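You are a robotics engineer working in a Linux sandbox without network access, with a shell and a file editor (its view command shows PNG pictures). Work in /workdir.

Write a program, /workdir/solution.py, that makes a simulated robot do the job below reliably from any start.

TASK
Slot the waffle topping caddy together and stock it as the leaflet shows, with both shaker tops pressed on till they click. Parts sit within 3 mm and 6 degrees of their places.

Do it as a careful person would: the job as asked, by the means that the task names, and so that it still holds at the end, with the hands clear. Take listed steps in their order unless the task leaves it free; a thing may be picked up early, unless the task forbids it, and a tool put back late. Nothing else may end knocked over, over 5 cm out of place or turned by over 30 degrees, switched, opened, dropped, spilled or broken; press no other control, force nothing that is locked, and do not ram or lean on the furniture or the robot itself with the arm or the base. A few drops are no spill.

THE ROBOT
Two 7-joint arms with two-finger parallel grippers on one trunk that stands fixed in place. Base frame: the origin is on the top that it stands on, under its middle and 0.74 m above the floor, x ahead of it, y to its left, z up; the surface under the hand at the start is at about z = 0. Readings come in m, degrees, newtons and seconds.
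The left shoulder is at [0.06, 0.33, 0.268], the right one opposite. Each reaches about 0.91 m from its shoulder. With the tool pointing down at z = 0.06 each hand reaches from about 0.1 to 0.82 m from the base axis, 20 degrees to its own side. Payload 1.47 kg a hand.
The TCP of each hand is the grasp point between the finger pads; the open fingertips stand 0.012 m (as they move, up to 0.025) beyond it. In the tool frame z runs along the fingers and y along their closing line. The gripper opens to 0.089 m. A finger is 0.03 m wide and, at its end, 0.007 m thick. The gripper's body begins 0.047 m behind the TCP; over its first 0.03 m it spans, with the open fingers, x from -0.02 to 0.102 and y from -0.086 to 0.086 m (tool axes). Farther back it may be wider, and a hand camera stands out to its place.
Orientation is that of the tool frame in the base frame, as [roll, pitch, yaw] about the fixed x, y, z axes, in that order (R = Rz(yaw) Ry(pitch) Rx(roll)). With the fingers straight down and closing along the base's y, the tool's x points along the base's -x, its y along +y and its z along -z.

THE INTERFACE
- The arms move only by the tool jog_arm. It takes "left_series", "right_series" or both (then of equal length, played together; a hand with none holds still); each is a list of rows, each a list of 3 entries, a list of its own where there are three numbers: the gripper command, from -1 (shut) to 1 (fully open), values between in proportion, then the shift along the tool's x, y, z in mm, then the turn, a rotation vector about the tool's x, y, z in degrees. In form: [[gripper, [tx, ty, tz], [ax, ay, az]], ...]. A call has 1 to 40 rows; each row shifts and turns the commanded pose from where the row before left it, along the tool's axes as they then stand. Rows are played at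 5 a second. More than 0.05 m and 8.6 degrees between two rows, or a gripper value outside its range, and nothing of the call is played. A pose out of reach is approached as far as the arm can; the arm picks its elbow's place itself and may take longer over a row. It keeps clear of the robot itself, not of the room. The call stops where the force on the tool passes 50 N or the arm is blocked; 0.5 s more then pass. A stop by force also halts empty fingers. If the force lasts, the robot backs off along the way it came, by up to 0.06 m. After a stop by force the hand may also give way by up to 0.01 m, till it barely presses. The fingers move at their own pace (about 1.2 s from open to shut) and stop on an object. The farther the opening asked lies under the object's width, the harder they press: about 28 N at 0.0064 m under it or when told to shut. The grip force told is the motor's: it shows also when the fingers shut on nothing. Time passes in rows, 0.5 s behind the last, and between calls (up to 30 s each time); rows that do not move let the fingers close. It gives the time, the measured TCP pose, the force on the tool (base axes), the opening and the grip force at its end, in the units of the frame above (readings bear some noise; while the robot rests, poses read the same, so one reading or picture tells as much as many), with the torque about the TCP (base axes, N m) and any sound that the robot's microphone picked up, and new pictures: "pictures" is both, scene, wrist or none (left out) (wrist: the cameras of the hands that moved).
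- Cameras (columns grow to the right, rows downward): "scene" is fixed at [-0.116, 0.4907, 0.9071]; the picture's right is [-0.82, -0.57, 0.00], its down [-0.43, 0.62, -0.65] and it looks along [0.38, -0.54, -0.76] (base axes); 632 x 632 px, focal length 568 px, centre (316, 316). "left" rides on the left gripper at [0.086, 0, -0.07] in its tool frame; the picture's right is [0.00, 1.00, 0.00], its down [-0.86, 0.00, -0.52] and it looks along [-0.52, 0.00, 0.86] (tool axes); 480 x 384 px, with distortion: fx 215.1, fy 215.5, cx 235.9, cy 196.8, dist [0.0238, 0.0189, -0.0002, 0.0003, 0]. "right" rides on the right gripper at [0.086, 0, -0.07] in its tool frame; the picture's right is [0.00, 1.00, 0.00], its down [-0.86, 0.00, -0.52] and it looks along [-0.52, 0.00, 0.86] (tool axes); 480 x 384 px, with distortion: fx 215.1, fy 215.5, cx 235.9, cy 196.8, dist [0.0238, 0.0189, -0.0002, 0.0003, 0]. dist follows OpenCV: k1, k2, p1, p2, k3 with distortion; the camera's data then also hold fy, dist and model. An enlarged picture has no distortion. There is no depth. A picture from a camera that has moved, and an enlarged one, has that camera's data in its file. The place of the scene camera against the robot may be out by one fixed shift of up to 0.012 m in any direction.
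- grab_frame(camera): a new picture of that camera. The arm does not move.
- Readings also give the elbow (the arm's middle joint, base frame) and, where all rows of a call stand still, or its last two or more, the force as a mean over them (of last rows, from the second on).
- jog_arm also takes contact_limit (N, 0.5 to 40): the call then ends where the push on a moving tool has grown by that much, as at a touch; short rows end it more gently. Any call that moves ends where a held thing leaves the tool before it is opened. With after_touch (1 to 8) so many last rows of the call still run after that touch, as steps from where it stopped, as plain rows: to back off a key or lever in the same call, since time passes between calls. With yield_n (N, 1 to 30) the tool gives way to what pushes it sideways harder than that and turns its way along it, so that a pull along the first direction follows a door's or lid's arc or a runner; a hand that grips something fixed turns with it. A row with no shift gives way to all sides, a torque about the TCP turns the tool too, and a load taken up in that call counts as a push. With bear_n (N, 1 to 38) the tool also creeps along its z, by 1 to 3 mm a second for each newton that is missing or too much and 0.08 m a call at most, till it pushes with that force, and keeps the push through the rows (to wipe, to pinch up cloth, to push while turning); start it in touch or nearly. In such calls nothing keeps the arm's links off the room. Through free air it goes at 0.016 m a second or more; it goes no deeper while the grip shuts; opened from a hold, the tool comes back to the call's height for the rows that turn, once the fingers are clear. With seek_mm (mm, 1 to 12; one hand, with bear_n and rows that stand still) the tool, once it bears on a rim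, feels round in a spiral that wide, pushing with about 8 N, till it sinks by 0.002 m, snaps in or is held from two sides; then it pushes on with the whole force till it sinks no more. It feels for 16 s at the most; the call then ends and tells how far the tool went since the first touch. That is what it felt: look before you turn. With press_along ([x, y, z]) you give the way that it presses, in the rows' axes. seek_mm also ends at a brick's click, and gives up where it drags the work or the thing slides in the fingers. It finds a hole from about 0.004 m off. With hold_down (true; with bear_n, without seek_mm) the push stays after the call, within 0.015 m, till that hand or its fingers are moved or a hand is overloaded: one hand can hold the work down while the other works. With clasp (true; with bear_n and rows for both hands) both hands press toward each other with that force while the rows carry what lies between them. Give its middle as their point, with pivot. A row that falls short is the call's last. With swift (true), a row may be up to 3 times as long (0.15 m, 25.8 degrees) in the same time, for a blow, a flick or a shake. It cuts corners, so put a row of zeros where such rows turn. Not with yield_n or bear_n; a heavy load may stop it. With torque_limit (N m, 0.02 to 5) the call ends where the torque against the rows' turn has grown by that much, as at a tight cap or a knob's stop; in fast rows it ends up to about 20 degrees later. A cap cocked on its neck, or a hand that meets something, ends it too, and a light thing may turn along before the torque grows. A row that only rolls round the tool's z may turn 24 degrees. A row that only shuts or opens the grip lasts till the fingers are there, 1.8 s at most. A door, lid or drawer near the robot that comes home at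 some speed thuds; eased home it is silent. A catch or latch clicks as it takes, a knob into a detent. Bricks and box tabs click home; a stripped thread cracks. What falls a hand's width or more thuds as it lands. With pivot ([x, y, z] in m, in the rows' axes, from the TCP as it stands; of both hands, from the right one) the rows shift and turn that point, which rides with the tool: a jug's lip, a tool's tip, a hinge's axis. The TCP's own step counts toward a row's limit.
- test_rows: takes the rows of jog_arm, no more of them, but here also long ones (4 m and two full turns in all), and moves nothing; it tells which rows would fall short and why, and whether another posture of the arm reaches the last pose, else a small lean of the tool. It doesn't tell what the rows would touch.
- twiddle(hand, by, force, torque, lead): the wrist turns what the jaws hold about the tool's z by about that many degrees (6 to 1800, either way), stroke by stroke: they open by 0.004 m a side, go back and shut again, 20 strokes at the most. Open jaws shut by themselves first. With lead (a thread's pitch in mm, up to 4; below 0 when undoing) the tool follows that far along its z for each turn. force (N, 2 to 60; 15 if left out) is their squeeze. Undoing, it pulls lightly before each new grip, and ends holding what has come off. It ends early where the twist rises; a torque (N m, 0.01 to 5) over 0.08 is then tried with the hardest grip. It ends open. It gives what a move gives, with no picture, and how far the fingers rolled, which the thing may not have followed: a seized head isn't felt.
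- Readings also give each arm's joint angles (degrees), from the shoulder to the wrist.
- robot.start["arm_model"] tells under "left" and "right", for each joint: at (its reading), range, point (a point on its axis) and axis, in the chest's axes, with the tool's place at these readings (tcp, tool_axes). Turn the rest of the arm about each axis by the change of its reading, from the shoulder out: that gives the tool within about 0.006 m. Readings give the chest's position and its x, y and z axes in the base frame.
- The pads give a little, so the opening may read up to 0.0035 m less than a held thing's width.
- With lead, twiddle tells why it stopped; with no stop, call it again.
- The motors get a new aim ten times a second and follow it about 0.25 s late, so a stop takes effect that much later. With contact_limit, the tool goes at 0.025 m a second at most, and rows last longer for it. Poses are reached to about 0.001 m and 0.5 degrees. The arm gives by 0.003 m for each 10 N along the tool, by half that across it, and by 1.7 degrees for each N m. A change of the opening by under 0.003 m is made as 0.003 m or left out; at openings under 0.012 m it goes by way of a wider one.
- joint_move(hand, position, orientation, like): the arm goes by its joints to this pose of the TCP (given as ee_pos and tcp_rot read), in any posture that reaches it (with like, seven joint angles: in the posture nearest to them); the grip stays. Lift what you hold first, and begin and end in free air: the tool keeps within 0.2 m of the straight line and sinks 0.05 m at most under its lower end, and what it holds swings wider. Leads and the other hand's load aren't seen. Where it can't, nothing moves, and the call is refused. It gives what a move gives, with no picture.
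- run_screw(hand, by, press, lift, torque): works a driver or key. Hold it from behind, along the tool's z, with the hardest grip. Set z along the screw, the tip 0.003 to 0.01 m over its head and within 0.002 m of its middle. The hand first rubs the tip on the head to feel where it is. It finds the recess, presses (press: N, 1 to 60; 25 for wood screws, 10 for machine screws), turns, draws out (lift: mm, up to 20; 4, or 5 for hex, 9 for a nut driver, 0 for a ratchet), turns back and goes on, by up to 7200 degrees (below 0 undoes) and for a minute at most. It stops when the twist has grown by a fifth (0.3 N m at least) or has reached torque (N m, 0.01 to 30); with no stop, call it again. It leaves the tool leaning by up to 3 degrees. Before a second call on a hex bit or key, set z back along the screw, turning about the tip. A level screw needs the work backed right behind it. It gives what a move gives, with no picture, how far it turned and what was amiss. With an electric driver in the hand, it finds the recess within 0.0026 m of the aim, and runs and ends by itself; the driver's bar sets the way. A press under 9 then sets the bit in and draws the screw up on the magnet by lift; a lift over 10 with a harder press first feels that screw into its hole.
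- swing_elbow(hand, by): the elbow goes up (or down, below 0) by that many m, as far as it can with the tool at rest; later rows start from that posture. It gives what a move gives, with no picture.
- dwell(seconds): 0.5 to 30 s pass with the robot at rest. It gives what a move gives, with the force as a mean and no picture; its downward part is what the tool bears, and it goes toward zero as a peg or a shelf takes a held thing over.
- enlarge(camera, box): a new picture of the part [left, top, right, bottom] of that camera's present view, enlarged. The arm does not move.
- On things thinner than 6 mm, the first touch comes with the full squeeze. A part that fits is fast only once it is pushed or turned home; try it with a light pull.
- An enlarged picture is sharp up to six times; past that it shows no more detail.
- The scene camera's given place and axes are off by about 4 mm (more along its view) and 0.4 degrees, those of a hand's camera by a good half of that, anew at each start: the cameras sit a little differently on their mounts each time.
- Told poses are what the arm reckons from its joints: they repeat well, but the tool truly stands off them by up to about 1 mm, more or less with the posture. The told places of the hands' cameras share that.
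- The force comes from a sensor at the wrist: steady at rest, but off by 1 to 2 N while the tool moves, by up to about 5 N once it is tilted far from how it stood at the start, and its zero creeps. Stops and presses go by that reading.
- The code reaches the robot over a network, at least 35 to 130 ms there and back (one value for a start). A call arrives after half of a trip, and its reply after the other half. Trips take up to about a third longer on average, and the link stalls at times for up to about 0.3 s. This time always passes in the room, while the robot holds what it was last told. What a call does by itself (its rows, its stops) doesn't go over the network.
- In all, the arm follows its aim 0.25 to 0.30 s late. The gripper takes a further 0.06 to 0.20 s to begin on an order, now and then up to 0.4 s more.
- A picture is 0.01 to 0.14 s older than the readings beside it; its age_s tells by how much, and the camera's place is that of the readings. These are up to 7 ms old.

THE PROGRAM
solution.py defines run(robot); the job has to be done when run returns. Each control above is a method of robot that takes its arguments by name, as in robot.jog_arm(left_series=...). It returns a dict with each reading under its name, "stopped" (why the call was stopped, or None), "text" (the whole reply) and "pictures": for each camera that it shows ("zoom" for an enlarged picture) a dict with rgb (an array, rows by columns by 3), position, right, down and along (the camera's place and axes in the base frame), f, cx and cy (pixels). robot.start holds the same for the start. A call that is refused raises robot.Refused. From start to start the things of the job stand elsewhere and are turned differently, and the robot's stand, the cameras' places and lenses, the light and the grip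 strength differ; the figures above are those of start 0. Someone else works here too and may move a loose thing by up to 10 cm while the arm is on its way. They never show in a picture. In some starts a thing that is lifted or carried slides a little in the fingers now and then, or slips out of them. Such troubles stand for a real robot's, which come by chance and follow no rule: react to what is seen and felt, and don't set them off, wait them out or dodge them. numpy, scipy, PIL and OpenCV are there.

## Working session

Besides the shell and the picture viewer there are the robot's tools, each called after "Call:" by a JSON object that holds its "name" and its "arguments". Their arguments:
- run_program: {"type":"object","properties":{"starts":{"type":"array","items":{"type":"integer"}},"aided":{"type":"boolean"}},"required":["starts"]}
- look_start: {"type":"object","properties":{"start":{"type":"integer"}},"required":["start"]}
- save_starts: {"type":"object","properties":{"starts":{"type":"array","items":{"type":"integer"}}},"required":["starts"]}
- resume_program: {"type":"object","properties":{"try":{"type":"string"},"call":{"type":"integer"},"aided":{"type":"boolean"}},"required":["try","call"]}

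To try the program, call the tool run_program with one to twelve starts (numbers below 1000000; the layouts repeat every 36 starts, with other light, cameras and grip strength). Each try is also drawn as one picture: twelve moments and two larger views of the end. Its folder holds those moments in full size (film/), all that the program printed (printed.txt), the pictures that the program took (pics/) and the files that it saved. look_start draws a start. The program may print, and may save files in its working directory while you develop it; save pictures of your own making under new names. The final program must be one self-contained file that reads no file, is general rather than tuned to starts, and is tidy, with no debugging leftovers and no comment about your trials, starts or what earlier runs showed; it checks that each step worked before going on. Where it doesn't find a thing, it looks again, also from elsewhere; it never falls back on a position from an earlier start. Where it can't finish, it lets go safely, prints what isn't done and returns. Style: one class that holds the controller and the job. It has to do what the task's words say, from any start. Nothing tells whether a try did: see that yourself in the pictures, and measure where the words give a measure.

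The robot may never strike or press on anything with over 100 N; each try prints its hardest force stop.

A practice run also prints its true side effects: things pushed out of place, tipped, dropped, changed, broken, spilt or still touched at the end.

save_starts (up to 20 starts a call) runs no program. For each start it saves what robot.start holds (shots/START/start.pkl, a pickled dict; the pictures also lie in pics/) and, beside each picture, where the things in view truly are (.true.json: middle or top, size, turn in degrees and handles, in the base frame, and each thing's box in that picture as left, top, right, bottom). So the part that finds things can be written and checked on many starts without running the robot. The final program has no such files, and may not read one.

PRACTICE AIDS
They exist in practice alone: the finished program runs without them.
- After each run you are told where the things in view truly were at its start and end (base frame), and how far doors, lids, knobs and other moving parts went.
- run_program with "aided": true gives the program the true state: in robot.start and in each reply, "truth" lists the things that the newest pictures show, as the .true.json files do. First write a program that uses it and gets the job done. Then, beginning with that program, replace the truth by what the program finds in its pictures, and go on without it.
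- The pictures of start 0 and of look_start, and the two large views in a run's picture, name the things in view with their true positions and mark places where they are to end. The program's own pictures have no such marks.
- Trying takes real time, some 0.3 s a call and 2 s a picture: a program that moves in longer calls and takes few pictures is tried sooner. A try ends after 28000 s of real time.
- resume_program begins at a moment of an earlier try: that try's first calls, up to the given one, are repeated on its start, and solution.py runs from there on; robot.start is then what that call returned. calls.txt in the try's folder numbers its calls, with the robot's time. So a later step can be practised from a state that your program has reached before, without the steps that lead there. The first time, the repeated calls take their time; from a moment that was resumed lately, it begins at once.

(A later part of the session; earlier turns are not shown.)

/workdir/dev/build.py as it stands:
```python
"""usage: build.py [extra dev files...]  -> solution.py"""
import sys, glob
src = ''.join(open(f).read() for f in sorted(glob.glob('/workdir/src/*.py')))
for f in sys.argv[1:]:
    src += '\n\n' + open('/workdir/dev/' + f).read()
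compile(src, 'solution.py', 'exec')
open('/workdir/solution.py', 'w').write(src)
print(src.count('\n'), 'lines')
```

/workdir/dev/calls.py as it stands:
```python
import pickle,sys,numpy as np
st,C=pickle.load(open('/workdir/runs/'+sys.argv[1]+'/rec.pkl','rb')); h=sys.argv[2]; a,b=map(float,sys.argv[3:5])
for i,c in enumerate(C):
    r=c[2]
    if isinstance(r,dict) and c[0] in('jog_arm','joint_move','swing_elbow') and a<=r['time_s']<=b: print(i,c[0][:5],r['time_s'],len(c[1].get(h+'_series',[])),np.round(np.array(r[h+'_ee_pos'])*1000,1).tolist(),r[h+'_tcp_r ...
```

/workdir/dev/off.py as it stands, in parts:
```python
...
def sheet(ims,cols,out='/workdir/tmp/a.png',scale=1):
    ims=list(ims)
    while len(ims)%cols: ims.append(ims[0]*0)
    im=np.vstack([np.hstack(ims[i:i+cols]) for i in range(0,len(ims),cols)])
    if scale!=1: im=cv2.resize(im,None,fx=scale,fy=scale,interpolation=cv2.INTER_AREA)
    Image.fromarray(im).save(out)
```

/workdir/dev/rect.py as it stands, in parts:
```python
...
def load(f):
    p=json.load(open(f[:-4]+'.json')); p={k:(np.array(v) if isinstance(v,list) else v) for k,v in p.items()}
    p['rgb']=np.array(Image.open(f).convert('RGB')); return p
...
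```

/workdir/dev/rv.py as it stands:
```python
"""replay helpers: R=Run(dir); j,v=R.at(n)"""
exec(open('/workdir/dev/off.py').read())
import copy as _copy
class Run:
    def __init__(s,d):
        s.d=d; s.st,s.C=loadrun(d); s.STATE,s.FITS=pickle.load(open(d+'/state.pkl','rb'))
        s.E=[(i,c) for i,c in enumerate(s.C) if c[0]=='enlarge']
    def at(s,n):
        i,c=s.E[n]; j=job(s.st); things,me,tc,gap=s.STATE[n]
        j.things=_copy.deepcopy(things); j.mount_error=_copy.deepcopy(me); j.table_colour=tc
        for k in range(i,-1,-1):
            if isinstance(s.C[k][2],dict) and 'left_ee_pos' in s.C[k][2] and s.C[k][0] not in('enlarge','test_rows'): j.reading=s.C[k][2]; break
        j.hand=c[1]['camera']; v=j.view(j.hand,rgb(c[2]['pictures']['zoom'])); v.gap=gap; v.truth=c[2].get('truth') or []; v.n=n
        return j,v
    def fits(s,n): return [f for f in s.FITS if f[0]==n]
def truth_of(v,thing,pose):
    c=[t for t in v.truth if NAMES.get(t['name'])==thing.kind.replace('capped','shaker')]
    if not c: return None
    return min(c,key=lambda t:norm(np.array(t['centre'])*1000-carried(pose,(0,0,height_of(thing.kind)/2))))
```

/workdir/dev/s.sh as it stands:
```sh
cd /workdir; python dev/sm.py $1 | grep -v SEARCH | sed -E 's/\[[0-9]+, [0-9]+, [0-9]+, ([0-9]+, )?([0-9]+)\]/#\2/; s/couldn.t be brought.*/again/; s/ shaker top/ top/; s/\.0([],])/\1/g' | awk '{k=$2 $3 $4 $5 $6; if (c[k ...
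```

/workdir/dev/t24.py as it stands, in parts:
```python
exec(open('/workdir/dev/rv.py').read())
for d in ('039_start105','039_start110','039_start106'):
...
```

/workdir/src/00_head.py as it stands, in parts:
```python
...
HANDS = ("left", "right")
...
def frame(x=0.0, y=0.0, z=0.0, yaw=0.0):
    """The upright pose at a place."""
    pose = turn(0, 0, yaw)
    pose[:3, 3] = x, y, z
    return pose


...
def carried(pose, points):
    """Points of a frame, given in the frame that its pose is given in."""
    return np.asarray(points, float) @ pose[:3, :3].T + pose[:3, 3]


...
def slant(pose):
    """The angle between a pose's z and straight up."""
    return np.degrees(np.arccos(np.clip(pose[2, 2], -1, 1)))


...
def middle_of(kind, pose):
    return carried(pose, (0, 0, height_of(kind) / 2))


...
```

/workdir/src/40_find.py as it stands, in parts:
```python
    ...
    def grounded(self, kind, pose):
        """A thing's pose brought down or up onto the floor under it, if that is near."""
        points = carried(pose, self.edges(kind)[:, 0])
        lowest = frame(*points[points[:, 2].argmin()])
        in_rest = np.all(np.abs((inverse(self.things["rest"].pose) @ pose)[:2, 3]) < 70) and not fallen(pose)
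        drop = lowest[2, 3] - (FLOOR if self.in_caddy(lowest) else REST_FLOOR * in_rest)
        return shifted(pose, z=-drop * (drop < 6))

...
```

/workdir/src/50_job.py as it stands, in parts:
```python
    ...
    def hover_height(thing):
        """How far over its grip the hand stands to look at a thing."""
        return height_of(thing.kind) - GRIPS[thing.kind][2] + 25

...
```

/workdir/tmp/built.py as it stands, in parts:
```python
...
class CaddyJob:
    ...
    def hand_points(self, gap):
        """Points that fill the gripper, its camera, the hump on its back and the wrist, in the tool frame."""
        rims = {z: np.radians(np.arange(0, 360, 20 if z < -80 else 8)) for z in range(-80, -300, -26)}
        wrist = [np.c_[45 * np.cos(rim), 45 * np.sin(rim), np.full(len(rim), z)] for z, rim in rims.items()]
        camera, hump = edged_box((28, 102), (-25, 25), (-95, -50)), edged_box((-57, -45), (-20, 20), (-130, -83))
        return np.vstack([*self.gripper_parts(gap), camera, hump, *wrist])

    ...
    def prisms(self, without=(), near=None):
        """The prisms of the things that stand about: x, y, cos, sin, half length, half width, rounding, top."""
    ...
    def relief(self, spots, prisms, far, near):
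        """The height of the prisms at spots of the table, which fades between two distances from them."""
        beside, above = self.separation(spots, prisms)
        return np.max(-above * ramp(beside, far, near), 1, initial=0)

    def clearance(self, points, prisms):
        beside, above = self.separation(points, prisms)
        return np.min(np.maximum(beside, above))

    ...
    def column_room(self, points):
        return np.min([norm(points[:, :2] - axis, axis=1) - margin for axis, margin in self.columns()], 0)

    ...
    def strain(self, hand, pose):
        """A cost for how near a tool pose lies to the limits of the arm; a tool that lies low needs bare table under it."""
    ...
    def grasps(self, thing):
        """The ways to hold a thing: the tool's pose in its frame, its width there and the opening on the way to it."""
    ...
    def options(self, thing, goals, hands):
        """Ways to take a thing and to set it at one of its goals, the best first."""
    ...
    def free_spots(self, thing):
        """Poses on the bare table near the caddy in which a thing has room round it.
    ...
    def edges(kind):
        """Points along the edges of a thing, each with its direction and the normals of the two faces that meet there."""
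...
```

Call:
{"name": "run_program", "arguments": {"starts": [114,115,116,117,118,119], "aided": true}}

```text
start 114: the program ran to its end; ended at 1114 s after 713 calls; force stops 0; side effects: none; picture: runs/040_start114/film.png
truly, at the start (base frame, m): cross divider middle [0.167, -0.053, 0.028], turned -98.0 degrees; cross divider middle [0.222, -0.06, 0.028], turned -98.0 degrees; handle board middle [0.276, -0.068, 0.072], turned -98.0 degrees; toppings sign middle [0.576, -0.231, 0.022], turned 96.0 degrees; sugar shaker middle [0.532, -0.738, 0.043], turned -173.0 degrees; cinnamon shaker middle [0.386, -0.506, 0.043], turned 7.0 degrees; strawberry sauce bottle middle [0.464, -0.283, 0.065], turned 64.0 degrees; caramel sauce bottle middle [0.4, -0.711, 0.065], turned -5.0 degrees; sprinkles jar middle [0.485, -0.566, 0.044], turned 161.0 degrees; blueberry jar middle [0.082, -0.512, 0.044], turned 101.0 degrees; shaker top middle [0.145, -0.254, 0.009], turned 33.0 degrees; shaker top middle [0.192, -0.325, 0.009], turned -2.0 degrees; divider rest middle [0.222, -0.06, 0.011], turned -98.0 degrees; caddy base middle [0.318, -0.342, 0.024], turned -85.0 degrees; leaflet middle [0.675, -0.592, 0.133], turned -85.0 degrees
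truly, at the end (base frame, m): cross divider middle [0.315, -0.31, 0.031], turned 5.0 degrees; cross divider middle [0.321, -0.375, 0.031], turned -175.0 degrees; handle board middle [0.318, -0.343, 0.075], turned 95.0 degrees; toppings sign middle [0.576, -0.231, 0.022], turned 96.0 degrees; sugar shaker middle [0.532, -0.738, 0.043], turned -173.0 degrees; cinnamon shaker middle [0.386, -0.506, 0.043], turned 7.0 degrees; strawberry sauce bottle middle [0.345, -0.275, 0.073], turned 65.0 degrees; caramel sauce bottle middle [0.355, -0.404, 0.073], turned 61.0 degrees; sprinkles jar middle [0.2, -0.375, 0.024], turned 101.0 degrees; blueberry jar middle [0.35, -0.339, 0.052], turned -164.0 degrees; shaker top middle [0.145, -0.254, 0.009], turned 33.0 degrees; shaker top middle [0.191, -0.58, 0.009], turned -17.0 degrees
Stopped, as all attempts with the sprinkles jar failed. Not done: sprinkles jar, sugar shaker, cinnamon shaker, first shaker top, second shaker top, sign.

start 115: the program ran to its end; ended at 1290 s after 923 calls; force stops 0; side effects: none; picture: runs/040_start115/film.png
truly, at the start (base frame, m): cross divider middle [0.166, 0.064, 0.028], turned -73.0 degrees; cross divider middle [0.219, 0.08, 0.028], turned -73.0 degrees; handle board middle [0.271, 0.096, 0.072], turned -73.0 degrees; toppings sign middle [0.155, -0.224, 0.022], turned 6.0 degrees; sugar shaker middle [0.457, -0.22, 0.043], turned 51.0 degrees; cinnamon shaker middle [0.42, -0.304, 0.043], turned -89.0 degrees; strawberry sauce bottle middle [0.409, -0.104, 0.065], turned -180.0 degrees; caramel sauce bottle middle [0.341, -0.425, 0.065], turned -81.0 degrees; sprinkles jar middle [0.334, -0.593, 0.044], turned 31.0 degrees; blueberry jar middle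 [0.224, -0.356, 0.044], turned 10.0 degrees; shaker top middle [0.075, -0.456, 0.009], turned 98.0 degrees; shaker top middle [0.145, -0.425, 0.009], turned 97.0 degrees; caddy base middle [0.291, -0.145, 0.024], turned -88.0 degrees; divider rest middle [0.219, 0.08, 0.011], turned -73.0 degrees; leaflet middle [0.62, -0.354, 0.133], turned -84.0 degrees
truly, at the end (base frame, m): cross divider middle [0.29, -0.112, 0.031], turned -178.0 degrees; cross divider middle [0.293, -0.177, 0.031], turned 2.0 degrees; handle board middle [0.291, -0.145, 0.075], turned -87.0 degrees; toppings sign middle [0.291, -0.144, 0.15], turned 92.0 degrees; sugar shaker middle [0.257, -0.08, 0.051], turned -138.0 degrees; cinnamon shaker middle [0.263, -0.211, 0.051], turned 72.0 degrees; strawberry sauce bottle middle [0.321, -0.078, 0.073], turned -178.0 degrees; caramel sauce bottle middle [0.325, -0.207, 0.073], turned -79.0 degrees; sprinkles jar middle [0.259, -0.146, 0.052], turned 176.0 degrees; blueberry jar middle [0.324, -0.142, 0.052], turned -3.0 degrees; shaker top middle [0.257, -0.08, 0.092], turned -35.0 degrees; shaker top middle [0.263, -0.211, 0.092], turned -103.0 degrees

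start 116: the program ran to its end; ended at 1411 s after 911 calls; force stops 0; side effects: none; picture: runs/040_start116/film.png
truly, at the start (base frame, m): cross divider middle [0.226, 0.277, 0.028], turned -95.0 degrees; cross divider middle [0.281, 0.273, 0.028], turned -95.0 degrees; handle board middle [0.336, 0.268, 0.072], turned -95.0 degrees; toppings sign middle [0.606, 0.089, 0.022], turned -123.0 degrees; sugar shaker middle [0.126, -0.135, 0.043], turned 160.0 degrees; cinnamon shaker middle [0.163, -0.005, 0.043], turned 166.0 degrees; strawberry sauce bottle middle [0.361, -0.266, 0.065], turned 98.0 degrees; caramel sauce bottle middle [0.111, -0.217, 0.065], turned -74.0 degrees; sprinkles jar middle [0.485, -0.201, 0.044], turned -109.0 degrees; blueberry jar middle [0.29, -0.198, 0.044], turned -129.0 degrees; shaker top middle [0.431, 0.135, 0.009], turned -80.0 degrees; shaker top middle [0.456, 0.013, 0.009], turned 90.0 degrees; leaflet middle [0.646, -0.212, 0.133], turned -85.0 degrees; caddy base middle [0.305, -0.018, 0.024], turned -84.0 degrees; divider rest middle [0.281, 0.273, 0.011], turned -95.0 degrees
truly, at the end (base frame, m): cross divider middle [0.302, 0.014, 0.031], turned -174.0 degrees; cross divider middle [0.31, -0.05, 0.031], turned 6.0 degrees; handle board middle [0.306, -0.018, 0.075], turned -84.0 degrees; toppings sign middle [0.606, 0.089, 0.022], turned -123.0 degrees; sugar shaker middle [0.207, 0.031, 0.024], turned 8.0 degrees; cinnamon shaker middle [0.164, -0.007, 0.043], turned 176.0 degrees; strawberry sauce bottle middle [0.33, 0.05, 0.073], turned 89.0 degrees; caramel sauce bottle middle [0.345, -0.078, 0.073], turned -35.0 degrees; sprinkles jar middle [0.274, -0.021, 0.052], turned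 137.0 degrees; blueberry jar middle [0.337, -0.015, 0.052], turned -33.0 degrees; shaker top middle [0.431, 0.135, 0.009], turned -80.0 degrees; shaker top middle [0.456, 0.013, 0.009], turned 90.0 degrees
Stopped, as all attempts with the sugar shaker failed. Not done: sugar shaker, cinnamon shaker, first shaker top, second shaker top, sign.

start 117: the program ran to its end; ended at 1098 s after 729 calls; force stops 0; side effects: none; picture: runs/040_start117/film.png
truly, at the start (base frame, m): cross divider middle [0.288, 0.217, 0.028], turned -58.0 degrees; cross divider middle [0.335, 0.246, 0.028], turned -58.0 degrees; handle board middle [0.382, 0.275, 0.072], turned -58.0 degrees; toppings sign middle [0.17, 0.204, 0.022], turned -132.0 degrees; sugar shaker middle [0.353, -0.226, 0.043], turned -26.0 degrees; cinnamon shaker middle [0.369, 0.086, 0.043], turned -175.0 degrees; strawberry sauce bottle middle [0.349, -0.457, 0.065], turned 73.0 degrees; caramel sauce bottle middle [0.444, -0.211, 0.065], turned 39.0 degrees; sprinkles jar middle [0.474, 0.01, 0.044], turned -29.0 degrees; blueberry jar middle [0.26, -0.154, 0.044], turned 106.0 degrees; shaker top middle [0.391, -0.042, 0.009], turned -17.0 degrees; shaker top middle [0.087, -0.213, 0.009], turned 30.0 degrees; leaflet middle [0.61, -0.255, 0.133], turned -85.0 degrees; divider rest middle [0.335, 0.246, 0.011], turned -58.0 degrees; caddy base middle [0.26, 0.015, 0.024], turned -86.0 degrees
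truly, at the end (base frame, m): cross divider middle [0.258, 0.046, 0.031], turned 4.0 degrees; cross divider middle [0.262, -0.018, 0.031], turned 4.0 degrees; handle board middle [0.26, 0.014, 0.075], turned -86.0 degrees; toppings sign middle [0.17, 0.204, 0.022], turned -132.0 degrees; sugar shaker middle [0.223, 0.077, 0.051], turned -143.0 degrees; cinnamon shaker middle [0.233, -0.053, 0.051], turned 10.0 degrees; strawberry sauce bottle middle [0.287, 0.082, 0.073], turned 109.0 degrees; caramel sauce bottle middle [0.296, -0.047, 0.073], turned -17.0 degrees; sprinkles jar middle [0.229, 0.012, 0.052], turned 173.0 degrees; blueberry jar middle [0.292, 0.017, 0.052], turned -161.0 degrees; shaker top middle [0.223, 0.077, 0.092], turned -148.0 degrees; shaker top middle [0.173, -0.055, 0.009], turned -37.0 degrees
Stopped, as all attempts with the second shaker top failed. Not done: second shaker top, sign.

start 118: the program ran to its end; ended at 691 s after 469 calls; force stops 0; side effects: none; picture: runs/040_start118/film.png
truly, at the start (base frame, m): cross divider middle [0.293, 0.21, 0.028], turned -72.0 degrees; cross divider middle [0.345, 0.227, 0.028], turned -72.0 degrees; handle board middle [0.397, 0.244, 0.072], turned -72.0 degrees; toppings sign middle [0.138, 0.002, 0.022], turned -51.0 degrees; sugar shaker middle [0.19, -0.432, 0.043], turned -180.0 degrees; cinnamon shaker middle [0.491, -0.263, 0.043], turned -78.0 degrees; strawberry sauce bottle middle [0.398, -0.295, 0.065], turned -47.0 degrees; caramel sauce bottle middle [0.453, -0.189, 0.065], turned -152.0 degrees; sprinkles jar middle [0.286, -0.245, 0.044], turned 85.0 degrees; blueberry jar middle [0.432, 0.036, 0.044], turned 132.0 degrees; shaker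 top middle [0.46, -0.093, 0.009], turned 126.0 degrees; shaker top middle [0.206, -0.323, 0.009], turned 154.0 degrees; divider rest middle [0.345, 0.227, 0.011], turned -72.0 degrees; leaflet middle [0.64, -0.259, 0.133], turned -84.0 degrees; caddy base middle [0.281, -0.012, 0.024], turned -84.0 degrees
truly, at the end (base frame, m): cross divider middle [0.279, 0.016, 0.031], turned 6.0 degrees; cross divider middle [0.286, -0.048, 0.031], turned 6.0 degrees; handle board middle [0.282, -0.016, 0.075], turned -84.0 degrees; toppings sign middle [0.138, 0.002, 0.022], turned -51.0 degrees; sugar shaker middle [0.19, -0.432, 0.043], turned -180.0 degrees; cinnamon shaker middle [0.491, -0.263, 0.043], turned -78.0 degrees; strawberry sauce bottle middle [0.306, 0.053, 0.073], turned -57.0 degrees; caramel sauce bottle middle [0.333, -0.259, 0.024], turned -4.0 degrees; sprinkles jar middle [0.285, -0.245, 0.044], turned 85.0 degrees; blueberry jar middle [0.314, -0.013, 0.052], turned 138.0 degrees; shaker top middle [0.46, -0.093, 0.009], turned 126.0 degrees; shaker top middle [0.206, -0.323, 0.009], turned 154.0 degrees
Stopped, as all attempts with the caramel bottle failed. Not done: caramel bottle, sprinkles jar, sugar shaker, cinnamon shaker, first shaker top, second shaker top, sign.

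start 119: the program ran to its end; ended at 1759 s after 1229 calls; force stops 0; side effects: none; picture: runs/040_start119/film.png
truly, at the start (base frame, m): cross divider middle [0.205, 0.307, 0.028], turned -109.0 degrees; cross divider middle [0.256, 0.289, 0.028], turned -109.0 degrees; handle board middle [0.308, 0.271, 0.072], turned -109.0 degrees; toppings sign middle [0.078, 0.152, 0.022], turned 140.0 degrees; sugar shaker middle [0.327, -0.101, 0.043], turned -104.0 degrees; cinnamon shaker middle [0.127, -0.057, 0.043], turned -48.0 degrees; strawberry sauce bottle middle [0.451, -0.277, 0.065], turned 125.0 degrees; caramel sauce bottle middle [0.463, 0.044, 0.065], turned -17.0 degrees; sprinkles jar middle [0.324, -0.245, 0.044], turned -179.0 degrees; blueberry jar middle [0.289, -0.326, 0.044], turned -131.0 degrees; shaker top middle [-0.01, -0.154, 0.009], turned 121.0 degrees; shaker top middle [0.388, -0.026, 0.009], turned 11.0 degrees; leaflet middle [0.602, -0.23, 0.133], turned -89.0 degrees; caddy base middle [0.266, 0.047, 0.024], turned -89.0 degrees; divider rest middle [0.256, 0.289, 0.011], turned -109.0 degrees
truly, at the end (base frame, m): cross divider middle [0.266, 0.078, 0.031], turned -179.0 degrees; cross divider middle [0.267, 0.013, 0.031], turned -179.0 degrees; handle board middle [0.266, 0.046, 0.075], turned 91.0 degrees; toppings sign middle [0.265, 0.046, 0.15], turned 91.0 degrees; sugar shaker middle [0.235, 0.111, 0.051], turned 152.0 degrees; cinnamon shaker middle [0.236, -0.021, 0.051], turned 126.0 degrees; strawberry sauce bottle middle [0.297, 0.112, 0.073], turned -10.0 degrees; caramel sauce bottle middle [0.298, -0.018, 0.073], turned -122.0 degrees; sprinkles jar middle [0.234, 0.045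, 0.052], turned 58.0 degrees; blueberry jar middle [0.299, 0.046, 0.052], turned -31.0 degrees; shaker top middle [0.236, -0.021, 0.092], turned 92.0 degrees; shaker top middle [0.235, 0.111, 0.092], turned -63.0 degrees
```

```bash
cd /workdir && bash dev/s.sh 040 | grep -v "^   cros" | cut -c1-125 | awk '{k=$3 $4 $5 $6 $7; if (c[k]++<2 || $1=="==") print; if ($1=="==") delete c}' | head -110
```

```text
== 040_start114 done 6 taps 2 1108 s ['1731']
   130 CAL left False [0, 0, 0] [0, 0, 0]
   130 FREE first top
   152 TROUBLE the first top has moved
   188 FREE first top
   233 TROUBLE the first divider has moved
   268 EXAMINE first divider #59 6 0.67 slant 6 [155, -47, 28] err [0.5, 0.7, 0.3] -0.6 TILT 6
   308 EXAMINE board #70 8 0.61 slant 6 [260, -41, 72] err [0.4, 1, 0.2] -0.8 TILT 6
   355 EXAMINE second divider #81 6 0.66 slant 6 [210, -48, 28] err [0.3, 0.6, -0.1] -0.6 TILT 6
   384 TROUBLE the first divider slipped out of the right hand
   421 EXAMINE first divider #93 3 0.70 slant 90 [141, -54, 24] err [0.7, 1.5, 0] -0.3 TILT 90
   431 FREE first divider
   478   move {} ['heard: thud'] [0, -0.4, -0.4] 254.2 stopped in row 6 (left hand): the held thing left the tool; the comman
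   478 TROUBLE the first divider slipped out of the left hand
   506 EXAMINE first divider #107 7 0.47 slant 0 [607, 173, 17] err [-1.8, -3, 5.7] -0.0
   637 TROUBLE the board has moved
   668 EXAMINE board #138 8 0.66 slant 0 [263, -42, 72] err [0.7, 0.8, 0.4] 0.1
   914 TROUBLE DROPPED sprinkles jar tip=False
   947 EXAMINE sprinkles jar #189 2 0.49 slant 90 [199, -376, 25] err [0.4, 1.2, -0.7] TILT 90
   952 FREE sprinkles jar
   971 FREE-DRAG sprinkles jar [0, 0]
   971 TROUBLE the sprinkles jar again
   972 FREE sprinkles jar
   988 FREE-DRAG sprinkles jar [0, 0]
   988 TROUBLE the sprinkles jar again
   PRINT Stopped, as all attempts with the sprinkles jar failed. Not done: sprinkles jar, sugar shaker, cinnamon shaker, firs
== 040_start115 done 19 taps 3 1281 s ['2121']
   166 FREE second top
   206 FREE sign
   545 TROUBLE DROPPED sprinkles jar tip=False
   572 EXAMINE sprinkles jar #116 4 0.38 slant 90 [136, -137, 23] err [-0.5, -2.7, 1] TILT 90
   577 FREE sprinkles jar
   629 TROUBLE the sprinkles jar again
   705 TROUBLE the sugar shaker has moved
   731 EXAMINE sugar shaker #141 5 0.41 slant 0 [412, -167, 45] err [0.3, -0.6, -2]
   816 TROUBLE DROPPED cinnamon shaker tip=False
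   845 EXAMINE cinnamon shaker #166 5 0.24 slant 90 [251, -334, 22] err [-1.2, 0.2, 1.8] TILT 90
   860 EXAMINE cinnamon shaker #171 1 0.06 slant 0 [253, -224, 108] err [-27.9, -107.9, -83.9] TILT 90
   871 EXAMINE cinnamon shaker #176 1 0.16 slant 0 [262, -205, 45] err [28.4, 120.7, 6.2]
   895 EXAMINE cinnamon shaker #186 5 0.26 slant 90 [251, -334, 23] err [-1.5, 0.2, 1.4] TILT 90
   903 FREE cinnamon shaker
   950 TROUBLE the cinnamon shaker again
   1119 TROUBLE DROPPED second top tip=False
== 040_start116 done 7 taps 2 1402 s ['2170']
   260 TROUBLE the second divider slipped out of the right hand
   296 EXAMINE second divider #69 5 0.62 slant 90 [168, 159, 4] err [-0.5, -0.6, -1.1] 0.3 TILT 90
   306 FREE second divider
   361 TROUBLE the second divider again
   393 TROUBLE the second divider has slid in the right hand
   427 EXAMINE second divider #89 6 0.67 slant 90 [359, -141, 3] err [0.5, 0.5, 0.3] 0.3 TILT 90
   442 FREE second divider
   459 FREE-DRAG second divider [35, -20]
   459 TROUBLE the second divider again
   489 EXAMINE second divider #103 4 0.66 slant 90 [392, -161, 3] err [0.5, 0.8, 0.4] 0.5 TILT 90
   533 TROUBLE the right wrist would hang under the tool
   589 EXAMINE second divider #119 4 0.70 slant 90 [393, -162, 3] err [1.1, 0.4, 0.3] 0.0 TILT 90
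   662 TROUBLE the second divider has moved
   688 EXAMINE second divider #136 8 0.54 slant 90 [412, -452, 2] err [0.8, -0.1, 0.7] 0.3 TILT 90
   728 TROUBLE the right wrist would hang under the tool
   782 EXAMINE second divider #148 6 0.56 slant 90 [413, -453, 2] err [0.4, 0.1, 0.6] 0.1 TILT 90
   827   move {} ['heard: thud'] [0.5, 0.7, 0.4] 247.7 stopped in row 7 (right hand): the held thing left the tool; the comma
   827 TROUBLE the second divider slipped out of the right hand
   856 EXAMINE second divider #160 5 0.61 slant 0 [437, -447, 21] err [1.1, 0.5, 1.7] 0.3
   1093 TROUBLE DROPPED caramel bottle tip=False
   1124 EXAMINE caramel bottle #210 6 0.33 slant 0 [353, -166, 66] err [1, 1, -0.8]
   1252 TROUBLE the sugar shaker has moved
   1288 EXAMINE sugar shaker #240 7 0.45 slant 0 [78, -165, 44] err [0, 1.2, -0.6]
   1332 TROUBLE DROPPED sugar shaker tip=False
   1360 EXAMINE sugar shaker #253 6 0.29 slant 90 [209, 24, 25] err [7.1, -2, -0.8] TILT 90
   1368 FREE sugar shaker
   1368 FREE-DRAG sugar shaker [0, 0]
   1368 TROUBLE the sugar shaker again
   1374 FREE sugar shaker
   1374 FREE-DRAG sugar shaker [0, 0]
   1374 TROUBLE the sugar shaker again
   PRINT Stopped, as all attempts with the sugar shaker failed. Not done: sugar shaker, cinnamon shaker, first top, second sh
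== 040_start117 done 14 taps 1 1092 s ['1736']
   520 TROUBLE DROPPED sprinkles jar tip=False
   548 EXAMINE sprinkles jar #109 7 0.33 slant 12 [200, -4, 95] err [0.2, 0.1, -0.1] TILT 12
   556 FREE sprinkles jar
   602 TROUBLE the sprinkles jar again
   690 TROUBLE DROPPED sugar shaker tip=False
   717 EXAMINE sugar shaker #139 8 0.28 slant 90 [120, 84, 22] err [0.8, 0.1, 1.6] TILT 90
   735 FREE sugar shaker
   766 TROUBLE there is no room to set the sugar shaker down
   1038 TROUBLE DROPPED second top tip=False
   1074 EXAMINE second top #209 1 0.38 slant 180 [174, -55, 9] err [0.1, -0.6, 0] TILT 180
   1077 FREE second top
   1077 FREE-DRAG second top [0, 0]
   1077 TROUBLE the second top again
   1080 FREE second top
   1080 FREE-DRAG second top [0, 0]
   1080 TROUBLE the second top again
   PRINT Stopped, as all attempts with the second top failed. Not done: second shaker top, sign.
== 040_start118 done 5 taps 0 683 s ['1191']
   461 TROUBLE DROPPED caramel bottle tip=False
   489 EXAMINE caramel bottle #105 3 0.26 slant 90 [332, -259, 22] err [-0.7, 0, 1.9] TILT 90
   504 EXAMINE caramel bottle #110 1 0.04 slant 0 [328, -126, 159] err [11, -132.2, -135.4] TILT 90
   514 EXAMINE caramel bottle #115 1 0.08 slant 0 [327, -73, 77] err [-14.3, 126.5, -4.4]
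   542 EXAMINE caramel bottle #125 4 0.26 slant 90 [333, -261, 23] err [0.5, 2.1, 1.2] TILT 90
   557 EXAMINE caramel bottle #130 1 0.09 slant 10 [344, -222, 66] err [2.3, -38.7, -42] TILT 90
   570 EXAMINE caramel bottle #135 1 0.05 slant 0 [335, -118, 156] err [7.3, 173.4, -83.5]
   582 EXAMINE caramel bottle #140 1 0.08 slant 0 [314, -79, 74] err [-29.5, 129.1, -0.5]
   639 EXAMINE caramel bottle #157 4 0.26 slant 90 [333, -259, 22] err [-0.4, 0.2, 2.3] TILT 90
   647 FREE caramel bottle
   647 FREE-DRAG caramel bottle [0, 0]
   647 TROUBLE the caramel bottle again
   652 FREE caramel bottle
   652 FREE-DRAG caramel bottle [0, 0]
   652 TROUBLE the caramel bottle again
```

```bash
cd /workdir && python dev/build.py; awk '$1>=125 && $1<=235' runs/040_start114/log.txt | cut -c1-150; cat > dev/t25.py <<'E'
exec(open('/workdir/dev/rv.py').read())
ims=[]
for d,name in (('114','sprinkles jar'),('116','sugar shaker'),('117','second shaker top'),('118','caramel bottle')):
    R=Run('/workdir/runs/040_start'+d); EX,bt=pickle.load(open(R.d+'/ex.pkl','rb'))
    n=max(R.STATE); j,v=R.at(n); j.bare_table=bt; th=j.things[name]; th.tried=[]
    if th.lost: th.pose=j.grounded(th.kind,EX[-1][4]); th.lost=False
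    pickle.dump((j.things,bt,j.shoulder,name),open(f'/workdir/tmp/case{d}.pkl','wb'))
    pr=j.prisms((name,)); S=j.free_spots(th); O=j.options(th,S,HANDS); print(d,name,'options',len(O),{o.hand for o in O},'spots',len(S),'body room',round(j.clearance(carried(th.pose,j.edges(th.kind)[::2,0]),pr),1))
    res=[]
    for i,(g,w,op) in enumerate(j.grasps(th)):
        H0=j.hand_points(op); H0=np.vstack([H0,H0-(0,0,j.hover_height(th))])
        for sp in range(0,360,15):
            p=th.pose@frame(yaw=sp)@g
            if slant(p)>125:
                H=carried(p,H0); res.append((round(min(j.clearance(H,pr),H[:,2].min()+2),1),round(j.column_room(H).min()),i,sp,round(slant(p)),[int(min(j.strain(h,p),999)) for h in HANDS]))
    print('  ',sorted(res,reverse=True)[:3])
    im=np.zeros((400,400,3),np.uint8); c=middle_of(th.kind,th.pose); yy,xx=np.mgrid[0:400,0:400]; P=np.c_[c[0]+(200-yy.ravel())*1.2,c[1]+(200-xx.ravel())*1.2,0*xx.ravel()]
    im[...,1]=np.clip(j.relief(P,pr,.5,0).reshape(400,400)*1.5,0,255); im[...,0]=90*(j.column_room(P)<0).reshape(400,400)
    for q in carried(th.pose,j.edges(th.kind)[:,0]): im[int(200-(q[0]-c[0])/1.2),int(200-(q[1]-c[1])/1.2)]=255
    ims.append(im)
sheet(ims,4)
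E
python dev/t25.py | sed 's/np.float64//g'
```

```text
1766 lines
130 CAL right True [0.06, 0.02, 3.47] [-0.13, 0.17, -0.12]
130 CAL left False [0.0, 0.0, 0.0] [0.0, 0.0, 0.0]
130 FREE first shaker top
152 CHOOSE first shaker top ('left', 14.9, 15, 'grasp', 2, [410.0, -60.0]) [192.0, -324.0]
152  #37 l see first shaker top q0.00 d [0.0, 0.0, 0.0] [0.0, 0.0, 0.0] err [26.2, 79.7, -9.0]
152 TROUBLE RuntimeError: the first shaker top has moved
155 SEARCH first shaker top
177   move {} [] [-0.6, -0.6, -0.3] 229.8 stopped in row 3 (left hand): the arm was blocked (hand on something outside); the commanded pose is now the
179  #43 r see first shaker top q1.00 d [1.2, 3.1, 0.0] [0.0, 0.0, 0.0] err [-0.5, 0.1, 0.5]
181   move {} [] [-0.3, -0.5, -0.2] 231.5 stopped in row 3 (left hand): the arm was blocked (hand on something outside); the commanded pose is now the
184  #44 r see base q0.88 d [0.1, 0.4, 0.0] [0.0, 0.0, -0.1] err [-0.1, 1.2, 0.0] -0.1
185   move {} [] [-0.4, -0.5, -0.4] 231.8 stopped in row 3 (left hand): the arm was blocked (hand on something outside); the commanded pose is now the
188  #45 r see second shaker top q1.00 d [0.6, -1.2, 0.0] [0.0, 0.0, 0.0] err [0.3, -0.3, 0.5]
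188 FREE first shaker top
190   move {} [] [-0.4, -0.5, -0.2] 231.4 stopped in row 3 (left hand): the arm was blocked (hand on something outside); the commanded pose is now the
199 CHOOSE first shaker top ('right', 12.5, 315, 'grasp', 2, [190.0, -580.0]) [190.0, -425.0]
199  #46 r see first shaker top q1.00 d [-0.3, 0.6, 0.0] [0.0, 0.0, 0.0] err [-0.8, -0.1, 0.8]
201  #47 r see first shaker top q1.00 d [0.2, -0.2, 0.0] [0.0, 0.0, 0.0] err [-0.6, -0.1, 0.7]
208  #48 r see first shaker top q1.00 d [-0.8, 0.1, -0.3] [0.0, -0.1, -0.0] err [-1.2, 0.3, 1.2]
208  #48 r see first shaker top q1.00 d [-0.8, 0.1, -0.3] [0.0, -0.1, -0.0] err [-1.2, 0.3, 1.2]
208  #48 r see first shaker top q0.00 d [0.0, -0.0, 0.0] [0.0, 0.0, -0.0] err [4.9, 0.5, 15.8]
209   LOW True [19, 19, 19, 15, 15, 15, 12, 12, 12, 12, 12, 12, 14]
218   lower 45 4 STOP after 13.8 foot 0.3
222   move {} [] [-0.6, -0.5, -0.1] 232.4 stopped in row 3 (left hand): the arm was blocked (hand on something outside); the commanded pose is now the
233 CHOOSE first divider ('right', 4.2, 180, 'grasp', 0, [315.0, -311.0]) [168.0, -50.0]
233  #49 r see first divider q0.21 d [-1.6, -10.8, 0.0] [0.0, 0.0, 2.5] err [0.3, 3.9, 0.0] -5.8 TILT 6
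233 TROUBLE RuntimeError: the first divider has moved
114 sprinkles jar options 0 set() spots 360 body room 9.1
   [((9.5), -7, 18, 345, 164, [999, 14]), ((9.5), -15, 19, 345, 164, [999, 999]), ((9.5), -19, 20, 345, 164, [999, 999])]
116 sugar shaker options 0 set() spots 360 body room 0.2
   [((-3.1), 36, 20, 345, 164, [2, 0]), ((-3.5), 46, 14, 330, 142, [5, 0]), ((-3.6), 127, 17, 30, 147, [3, 0])]
117 second shaker top options 0 set() spots 360 body room 0.9
   [((1.5), -14, 6, 45, 140, [0, 0]), ((-1.7), 27, 6, 30, 140, [0, 1]), ((-3.7), -16, 6, 0, 140, [0, 999])]
118 caramel bottle options 0 set() spots 360 body room -2.8
   [((-7.0), 165, 13, 315, 133, [999, 0]), ((-8.3), 167, 15, 315, 135, [999, 0]), ((-8.4), 165, 11, 315, 130, [999, 0])]
```

View /workdir/tmp/a.png

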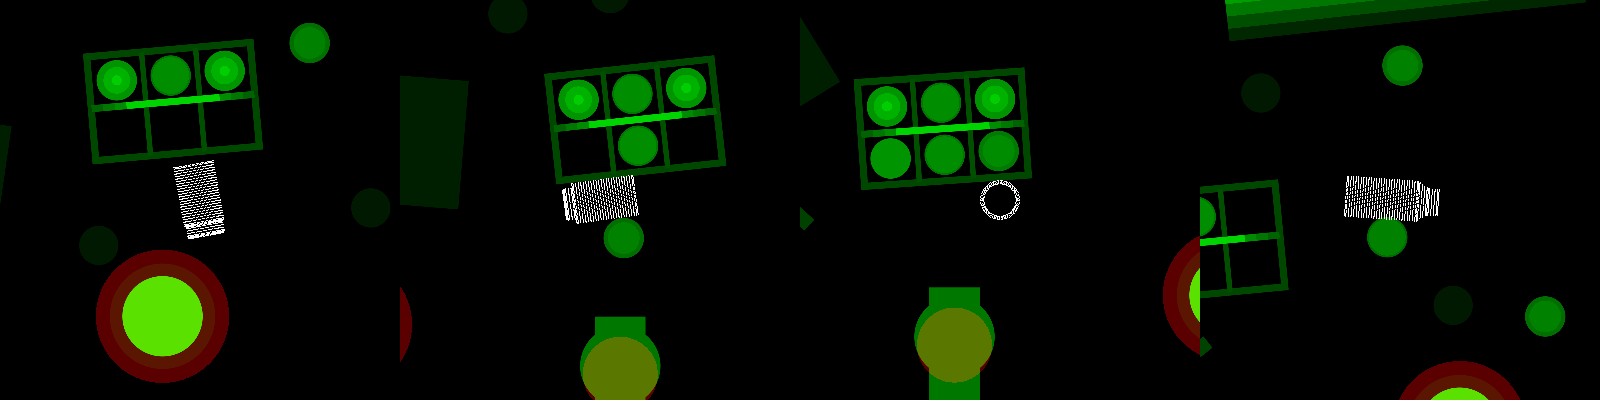

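```bash
cd /workdir && python dev/calls.py 040_start114 left 135 245 | awk '{k=$5 $6 $7; if (k!=p) print; p=k}' | cut -c1-175 | head -42; ls runs/040_start114/film
```

```text
88 jog_a 135.9 0 [-129.8, 737.8, 420.4] [-179.9, 0.0, 114.8] [-115, -3, 0, 88, 0, 94, 0] [-0.2, 0.0, 0.0] 0.089 
89 joint 139.0 0 [-129.7, 737.9, 420.3] [-179.9, 0.0, 114.8] [-115, -3, 0, 88, 0, 94, 0] [0.0, -0.2, 0.0] 0.089 
90 joint 143.7 0 [155.3, -139.9, 370.0] [-180.0, -23.3, -45.2] [73, -15, 10, 116, -13, 61, 43] [0.1, -0.5, -0.5] 0.089 
106 jog_a 148.1 1 [154.9, -140.3, 369.7] [179.9, -23.3, -45.1] [73, -15, 10, 116, -13, 61, 43] [0.0, -0.2, -0.2] 0.0659 
107 jog_a 152.4 18 [201.4, -322.0, 67.9] [-180.0, 20.0, 15.0] [67, 51, 8, 70, 16, 61, 79] [-0.3, -0.2, -0.1] 0.0659 
109 jog_a 155.2 14 [201.6, -322.5, 150.8] [-180.0, 20.0, 15.0] [66, 46, 8, 66, 15, 71, 82] [-0.4, -0.2, 0.1] 0.0659 
111 jog_a 159.7 9 [201.6, -322.5, 150.7] [-180.0, 20.0, 15.0] [66, 46, 8, 66, 15, 71, 82] [-0.4, 0.0, 0.1] 0.0659 
112 joint 163.6 0 [11.8, 461.8, 215.6] [-75.8, -34.4, 94.3] [-62, 11, 21, 154, -32, 118, 120] [-0.1, -0.6, -0.3] 0.0659  was blocked (hand on something outside); the comman
113 joint 168.1 0 [12.4, 462.6, 216.1] [-75.9, -34.5, 94.2] [-62, 11, 21, 154, -32, 118, 120] [-0.3, -0.4, -0.4] 0.0659 
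123 jog_a 176.8 8 [11.8, 467.5, 229.8] [-75.5, -34.1, 93.1] [-62, 8, 21, 154, -33, 119, 117] [-0.6, -0.6, -0.3] 0.0659 : the arm was blocked (hand on something outside); t
124 joint 177.9 0 [12.6, 465.1, 228.0] [-76.3, -32.0, 94.6] [-62, 8, 21, 154, -32, 119, 115] [-0.5, -0.4, -0.5] 0.0659  was blocked (hand on something outside); the comman
125 joint 179.3 0 [12.7, 465.1, 228.3] [-76.2, -31.9, 94.6] [-62, 8, 21, 154, -32, 119, 115] [-0.4, -0.3, -0.3] 0.0659 
127 jog_a 180.6 8 [11.6, 469.2, 231.5] [-75.5, -31.4, 93.4] [-62, 8, 21, 154, -33, 120, 114] [-0.3, -0.5, -0.2] 0.0659 : the arm was blocked (hand on something outside); t
128 joint 181.8 0 [12.3, 465.6, 228.2] [-76.8, -28.7, 95.5] [-62, 8, 21, 154, -32, 119, 112] [-0.5, -0.5, -0.3] 0.0659  was blocked (hand on something outside); the comman
129 joint 184.1 0 [12.4, 465.4, 228.2] [-76.8, -28.7, 95.6] [-62, 8, 21, 154, -32, 119, 112] [-0.3, -0.5, -0.2] 0.0659 
131 jog_a 185.4 8 [11.9, 469.0, 231.8] [-76.2, -28.3, 94.5] [-62, 8, 21, 154, -33, 120, 111] [-0.4, -0.5, -0.4] 0.0659 : the arm was blocked (hand on something outside); t
132 joint 186.6 0 [12.5, 466.6, 230.3] [-76.8, -26.3, 95.8] [-62, 8, 21, 154, -33, 119, 109] [-0.3, -0.5, -0.3] 0.0659  was blocked (hand on something outside); the comman
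133 joint 188.3 0 [12.6, 466.5, 230.1] [-76.9, -26.3, 95.9] [-62, 8, 21, 154, -33, 119, 109] [-0.4, -0.1, -0.2] 0.0659 
135 jog_a 190.4 8 [12.1, 470.1, 231.4] [-76.3, -26.2, 94.8] [-62, 8, 21, 154, -33, 120, 109] [-0.4, -0.5, -0.2] 0.0659 : the arm was blocked (hand on something outside); t
136 joint 191.5 0 [12.9, 467.4, 230.3] [-76.9, -24.4, 96.1] [-62, 8, 21, 154, -33, 120, 107] [-0.4, -0.4, -0.3] 0.0659  was blocked (hand on something outside); the comman
137 joint 194.0 0 [12.9, 467.3, 230.3] [-76.9, -24.5, 96.1] [-62, 8, 21, 154, -33, 120, 107] [-0.4, -0.5, -0.3] 0.0659 
153 jog_a 213.2 0 [13.0, 467.3, 230.2] [-76.9, -24.4, 96.1] [-62, 8, 21, 154, -33, 120, 107] [-0.3, -0.2, -0.2] 0.0659 
154 jog_a 217.5 0 [12.9, 467.3, 230.2] [-76.9, -24.5, 96.1] [-62, 8, 21, 154, -33, 120, 107] [-0.6, -0.2, -0.1] 0.0659 d): the force on the tool changed by as much as was 
156 jog_a 220.9 0 [12.9, 467.3, 230.3] [-76.9, -24.5, 96.1] [-62, 8, 21, 154, -33, 120, 107] [-0.4, -0.2, -0.2] 0.0659 
157 jog_a 222.1 8 [12.6, 470.8, 232.4] [-76.4, -24.3, 95.1] [-62, 8, 21, 154, -34, 120, 107] [-0.6, -0.5, -0.1] 0.0659 : the arm was blocked (hand on something outside); t
158 joint 223.2 0 [13.1, 467.8, 230.4] [-77.1, -22.5, 96.5] [-62, 8, 21, 154, -33, 120, 105] [-0.6, -0.3, 0.1] 0.0659  was blocked (hand on something outside); the comman
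159 jog_a 225.8 0 [13.1, 467.7, 230.3] [-77.2, -22.5, 96.6] [-62, 8, 21, 154, -33, 120, 105] [-0.6, -0.4, -0.1] 0.0659 
160 joint 228.8 0 [13.0, 467.7, 230.3] [-77.2, -22.5, 96.6] [-62, 8, 21, 154, -33, 120, 105] [-0.7, -0.4, -0.2] 0.0659 
162 jog_a 230.2 0 [13.0, 467.6, 230.3] [-77.2, -22.5, 96.6] [-62, 8, 21, 154, -33, 120, 105] [-0.6, -0.4, 0.0] 0.0659 
163 jog_a 232.9 0 [13.1, 467.7, 230.3] [-77.2, -22.5, 96.6] [-62, 8, 21, 154, -33, 120, 105] [-0.5, -0.6, -0.1] 0.0659 
167 jog_a 240.5 7 [12.7, 470.4, 231.6] [-76.8, -22.3, 95.8] [-62, 8, 21, 154, -33, 120, 105] [-0.4, -0.5, -0.2] 0.0659 : the arm was blocked (hand on something outside); t
168 joint 241.6 0 [13.5, 467.8, 229.9] [-77.3, -20.6, 97.0] [-62, 8, 21, 154, -33, 120, 103] [-0.6, -0.6, -0.2] 0.0659  was blocked (hand on something outside); the comman
169 jog_a 243.6 0 [13.5, 467.7, 229.9] [-77.3, -20.6, 97.0] [-62, 8, 21, 154, -33, 120, 103] [-0.7, -0.4, -0.1] 0.0659 
00_0s.png
01_36s.png
02_88s.png
03_129s.png
04_188s.png
05_260s.png
06_404s.png
07_556s.png
08_687s.png
09_804s.png
10_999s.png
11_1114s.png
```

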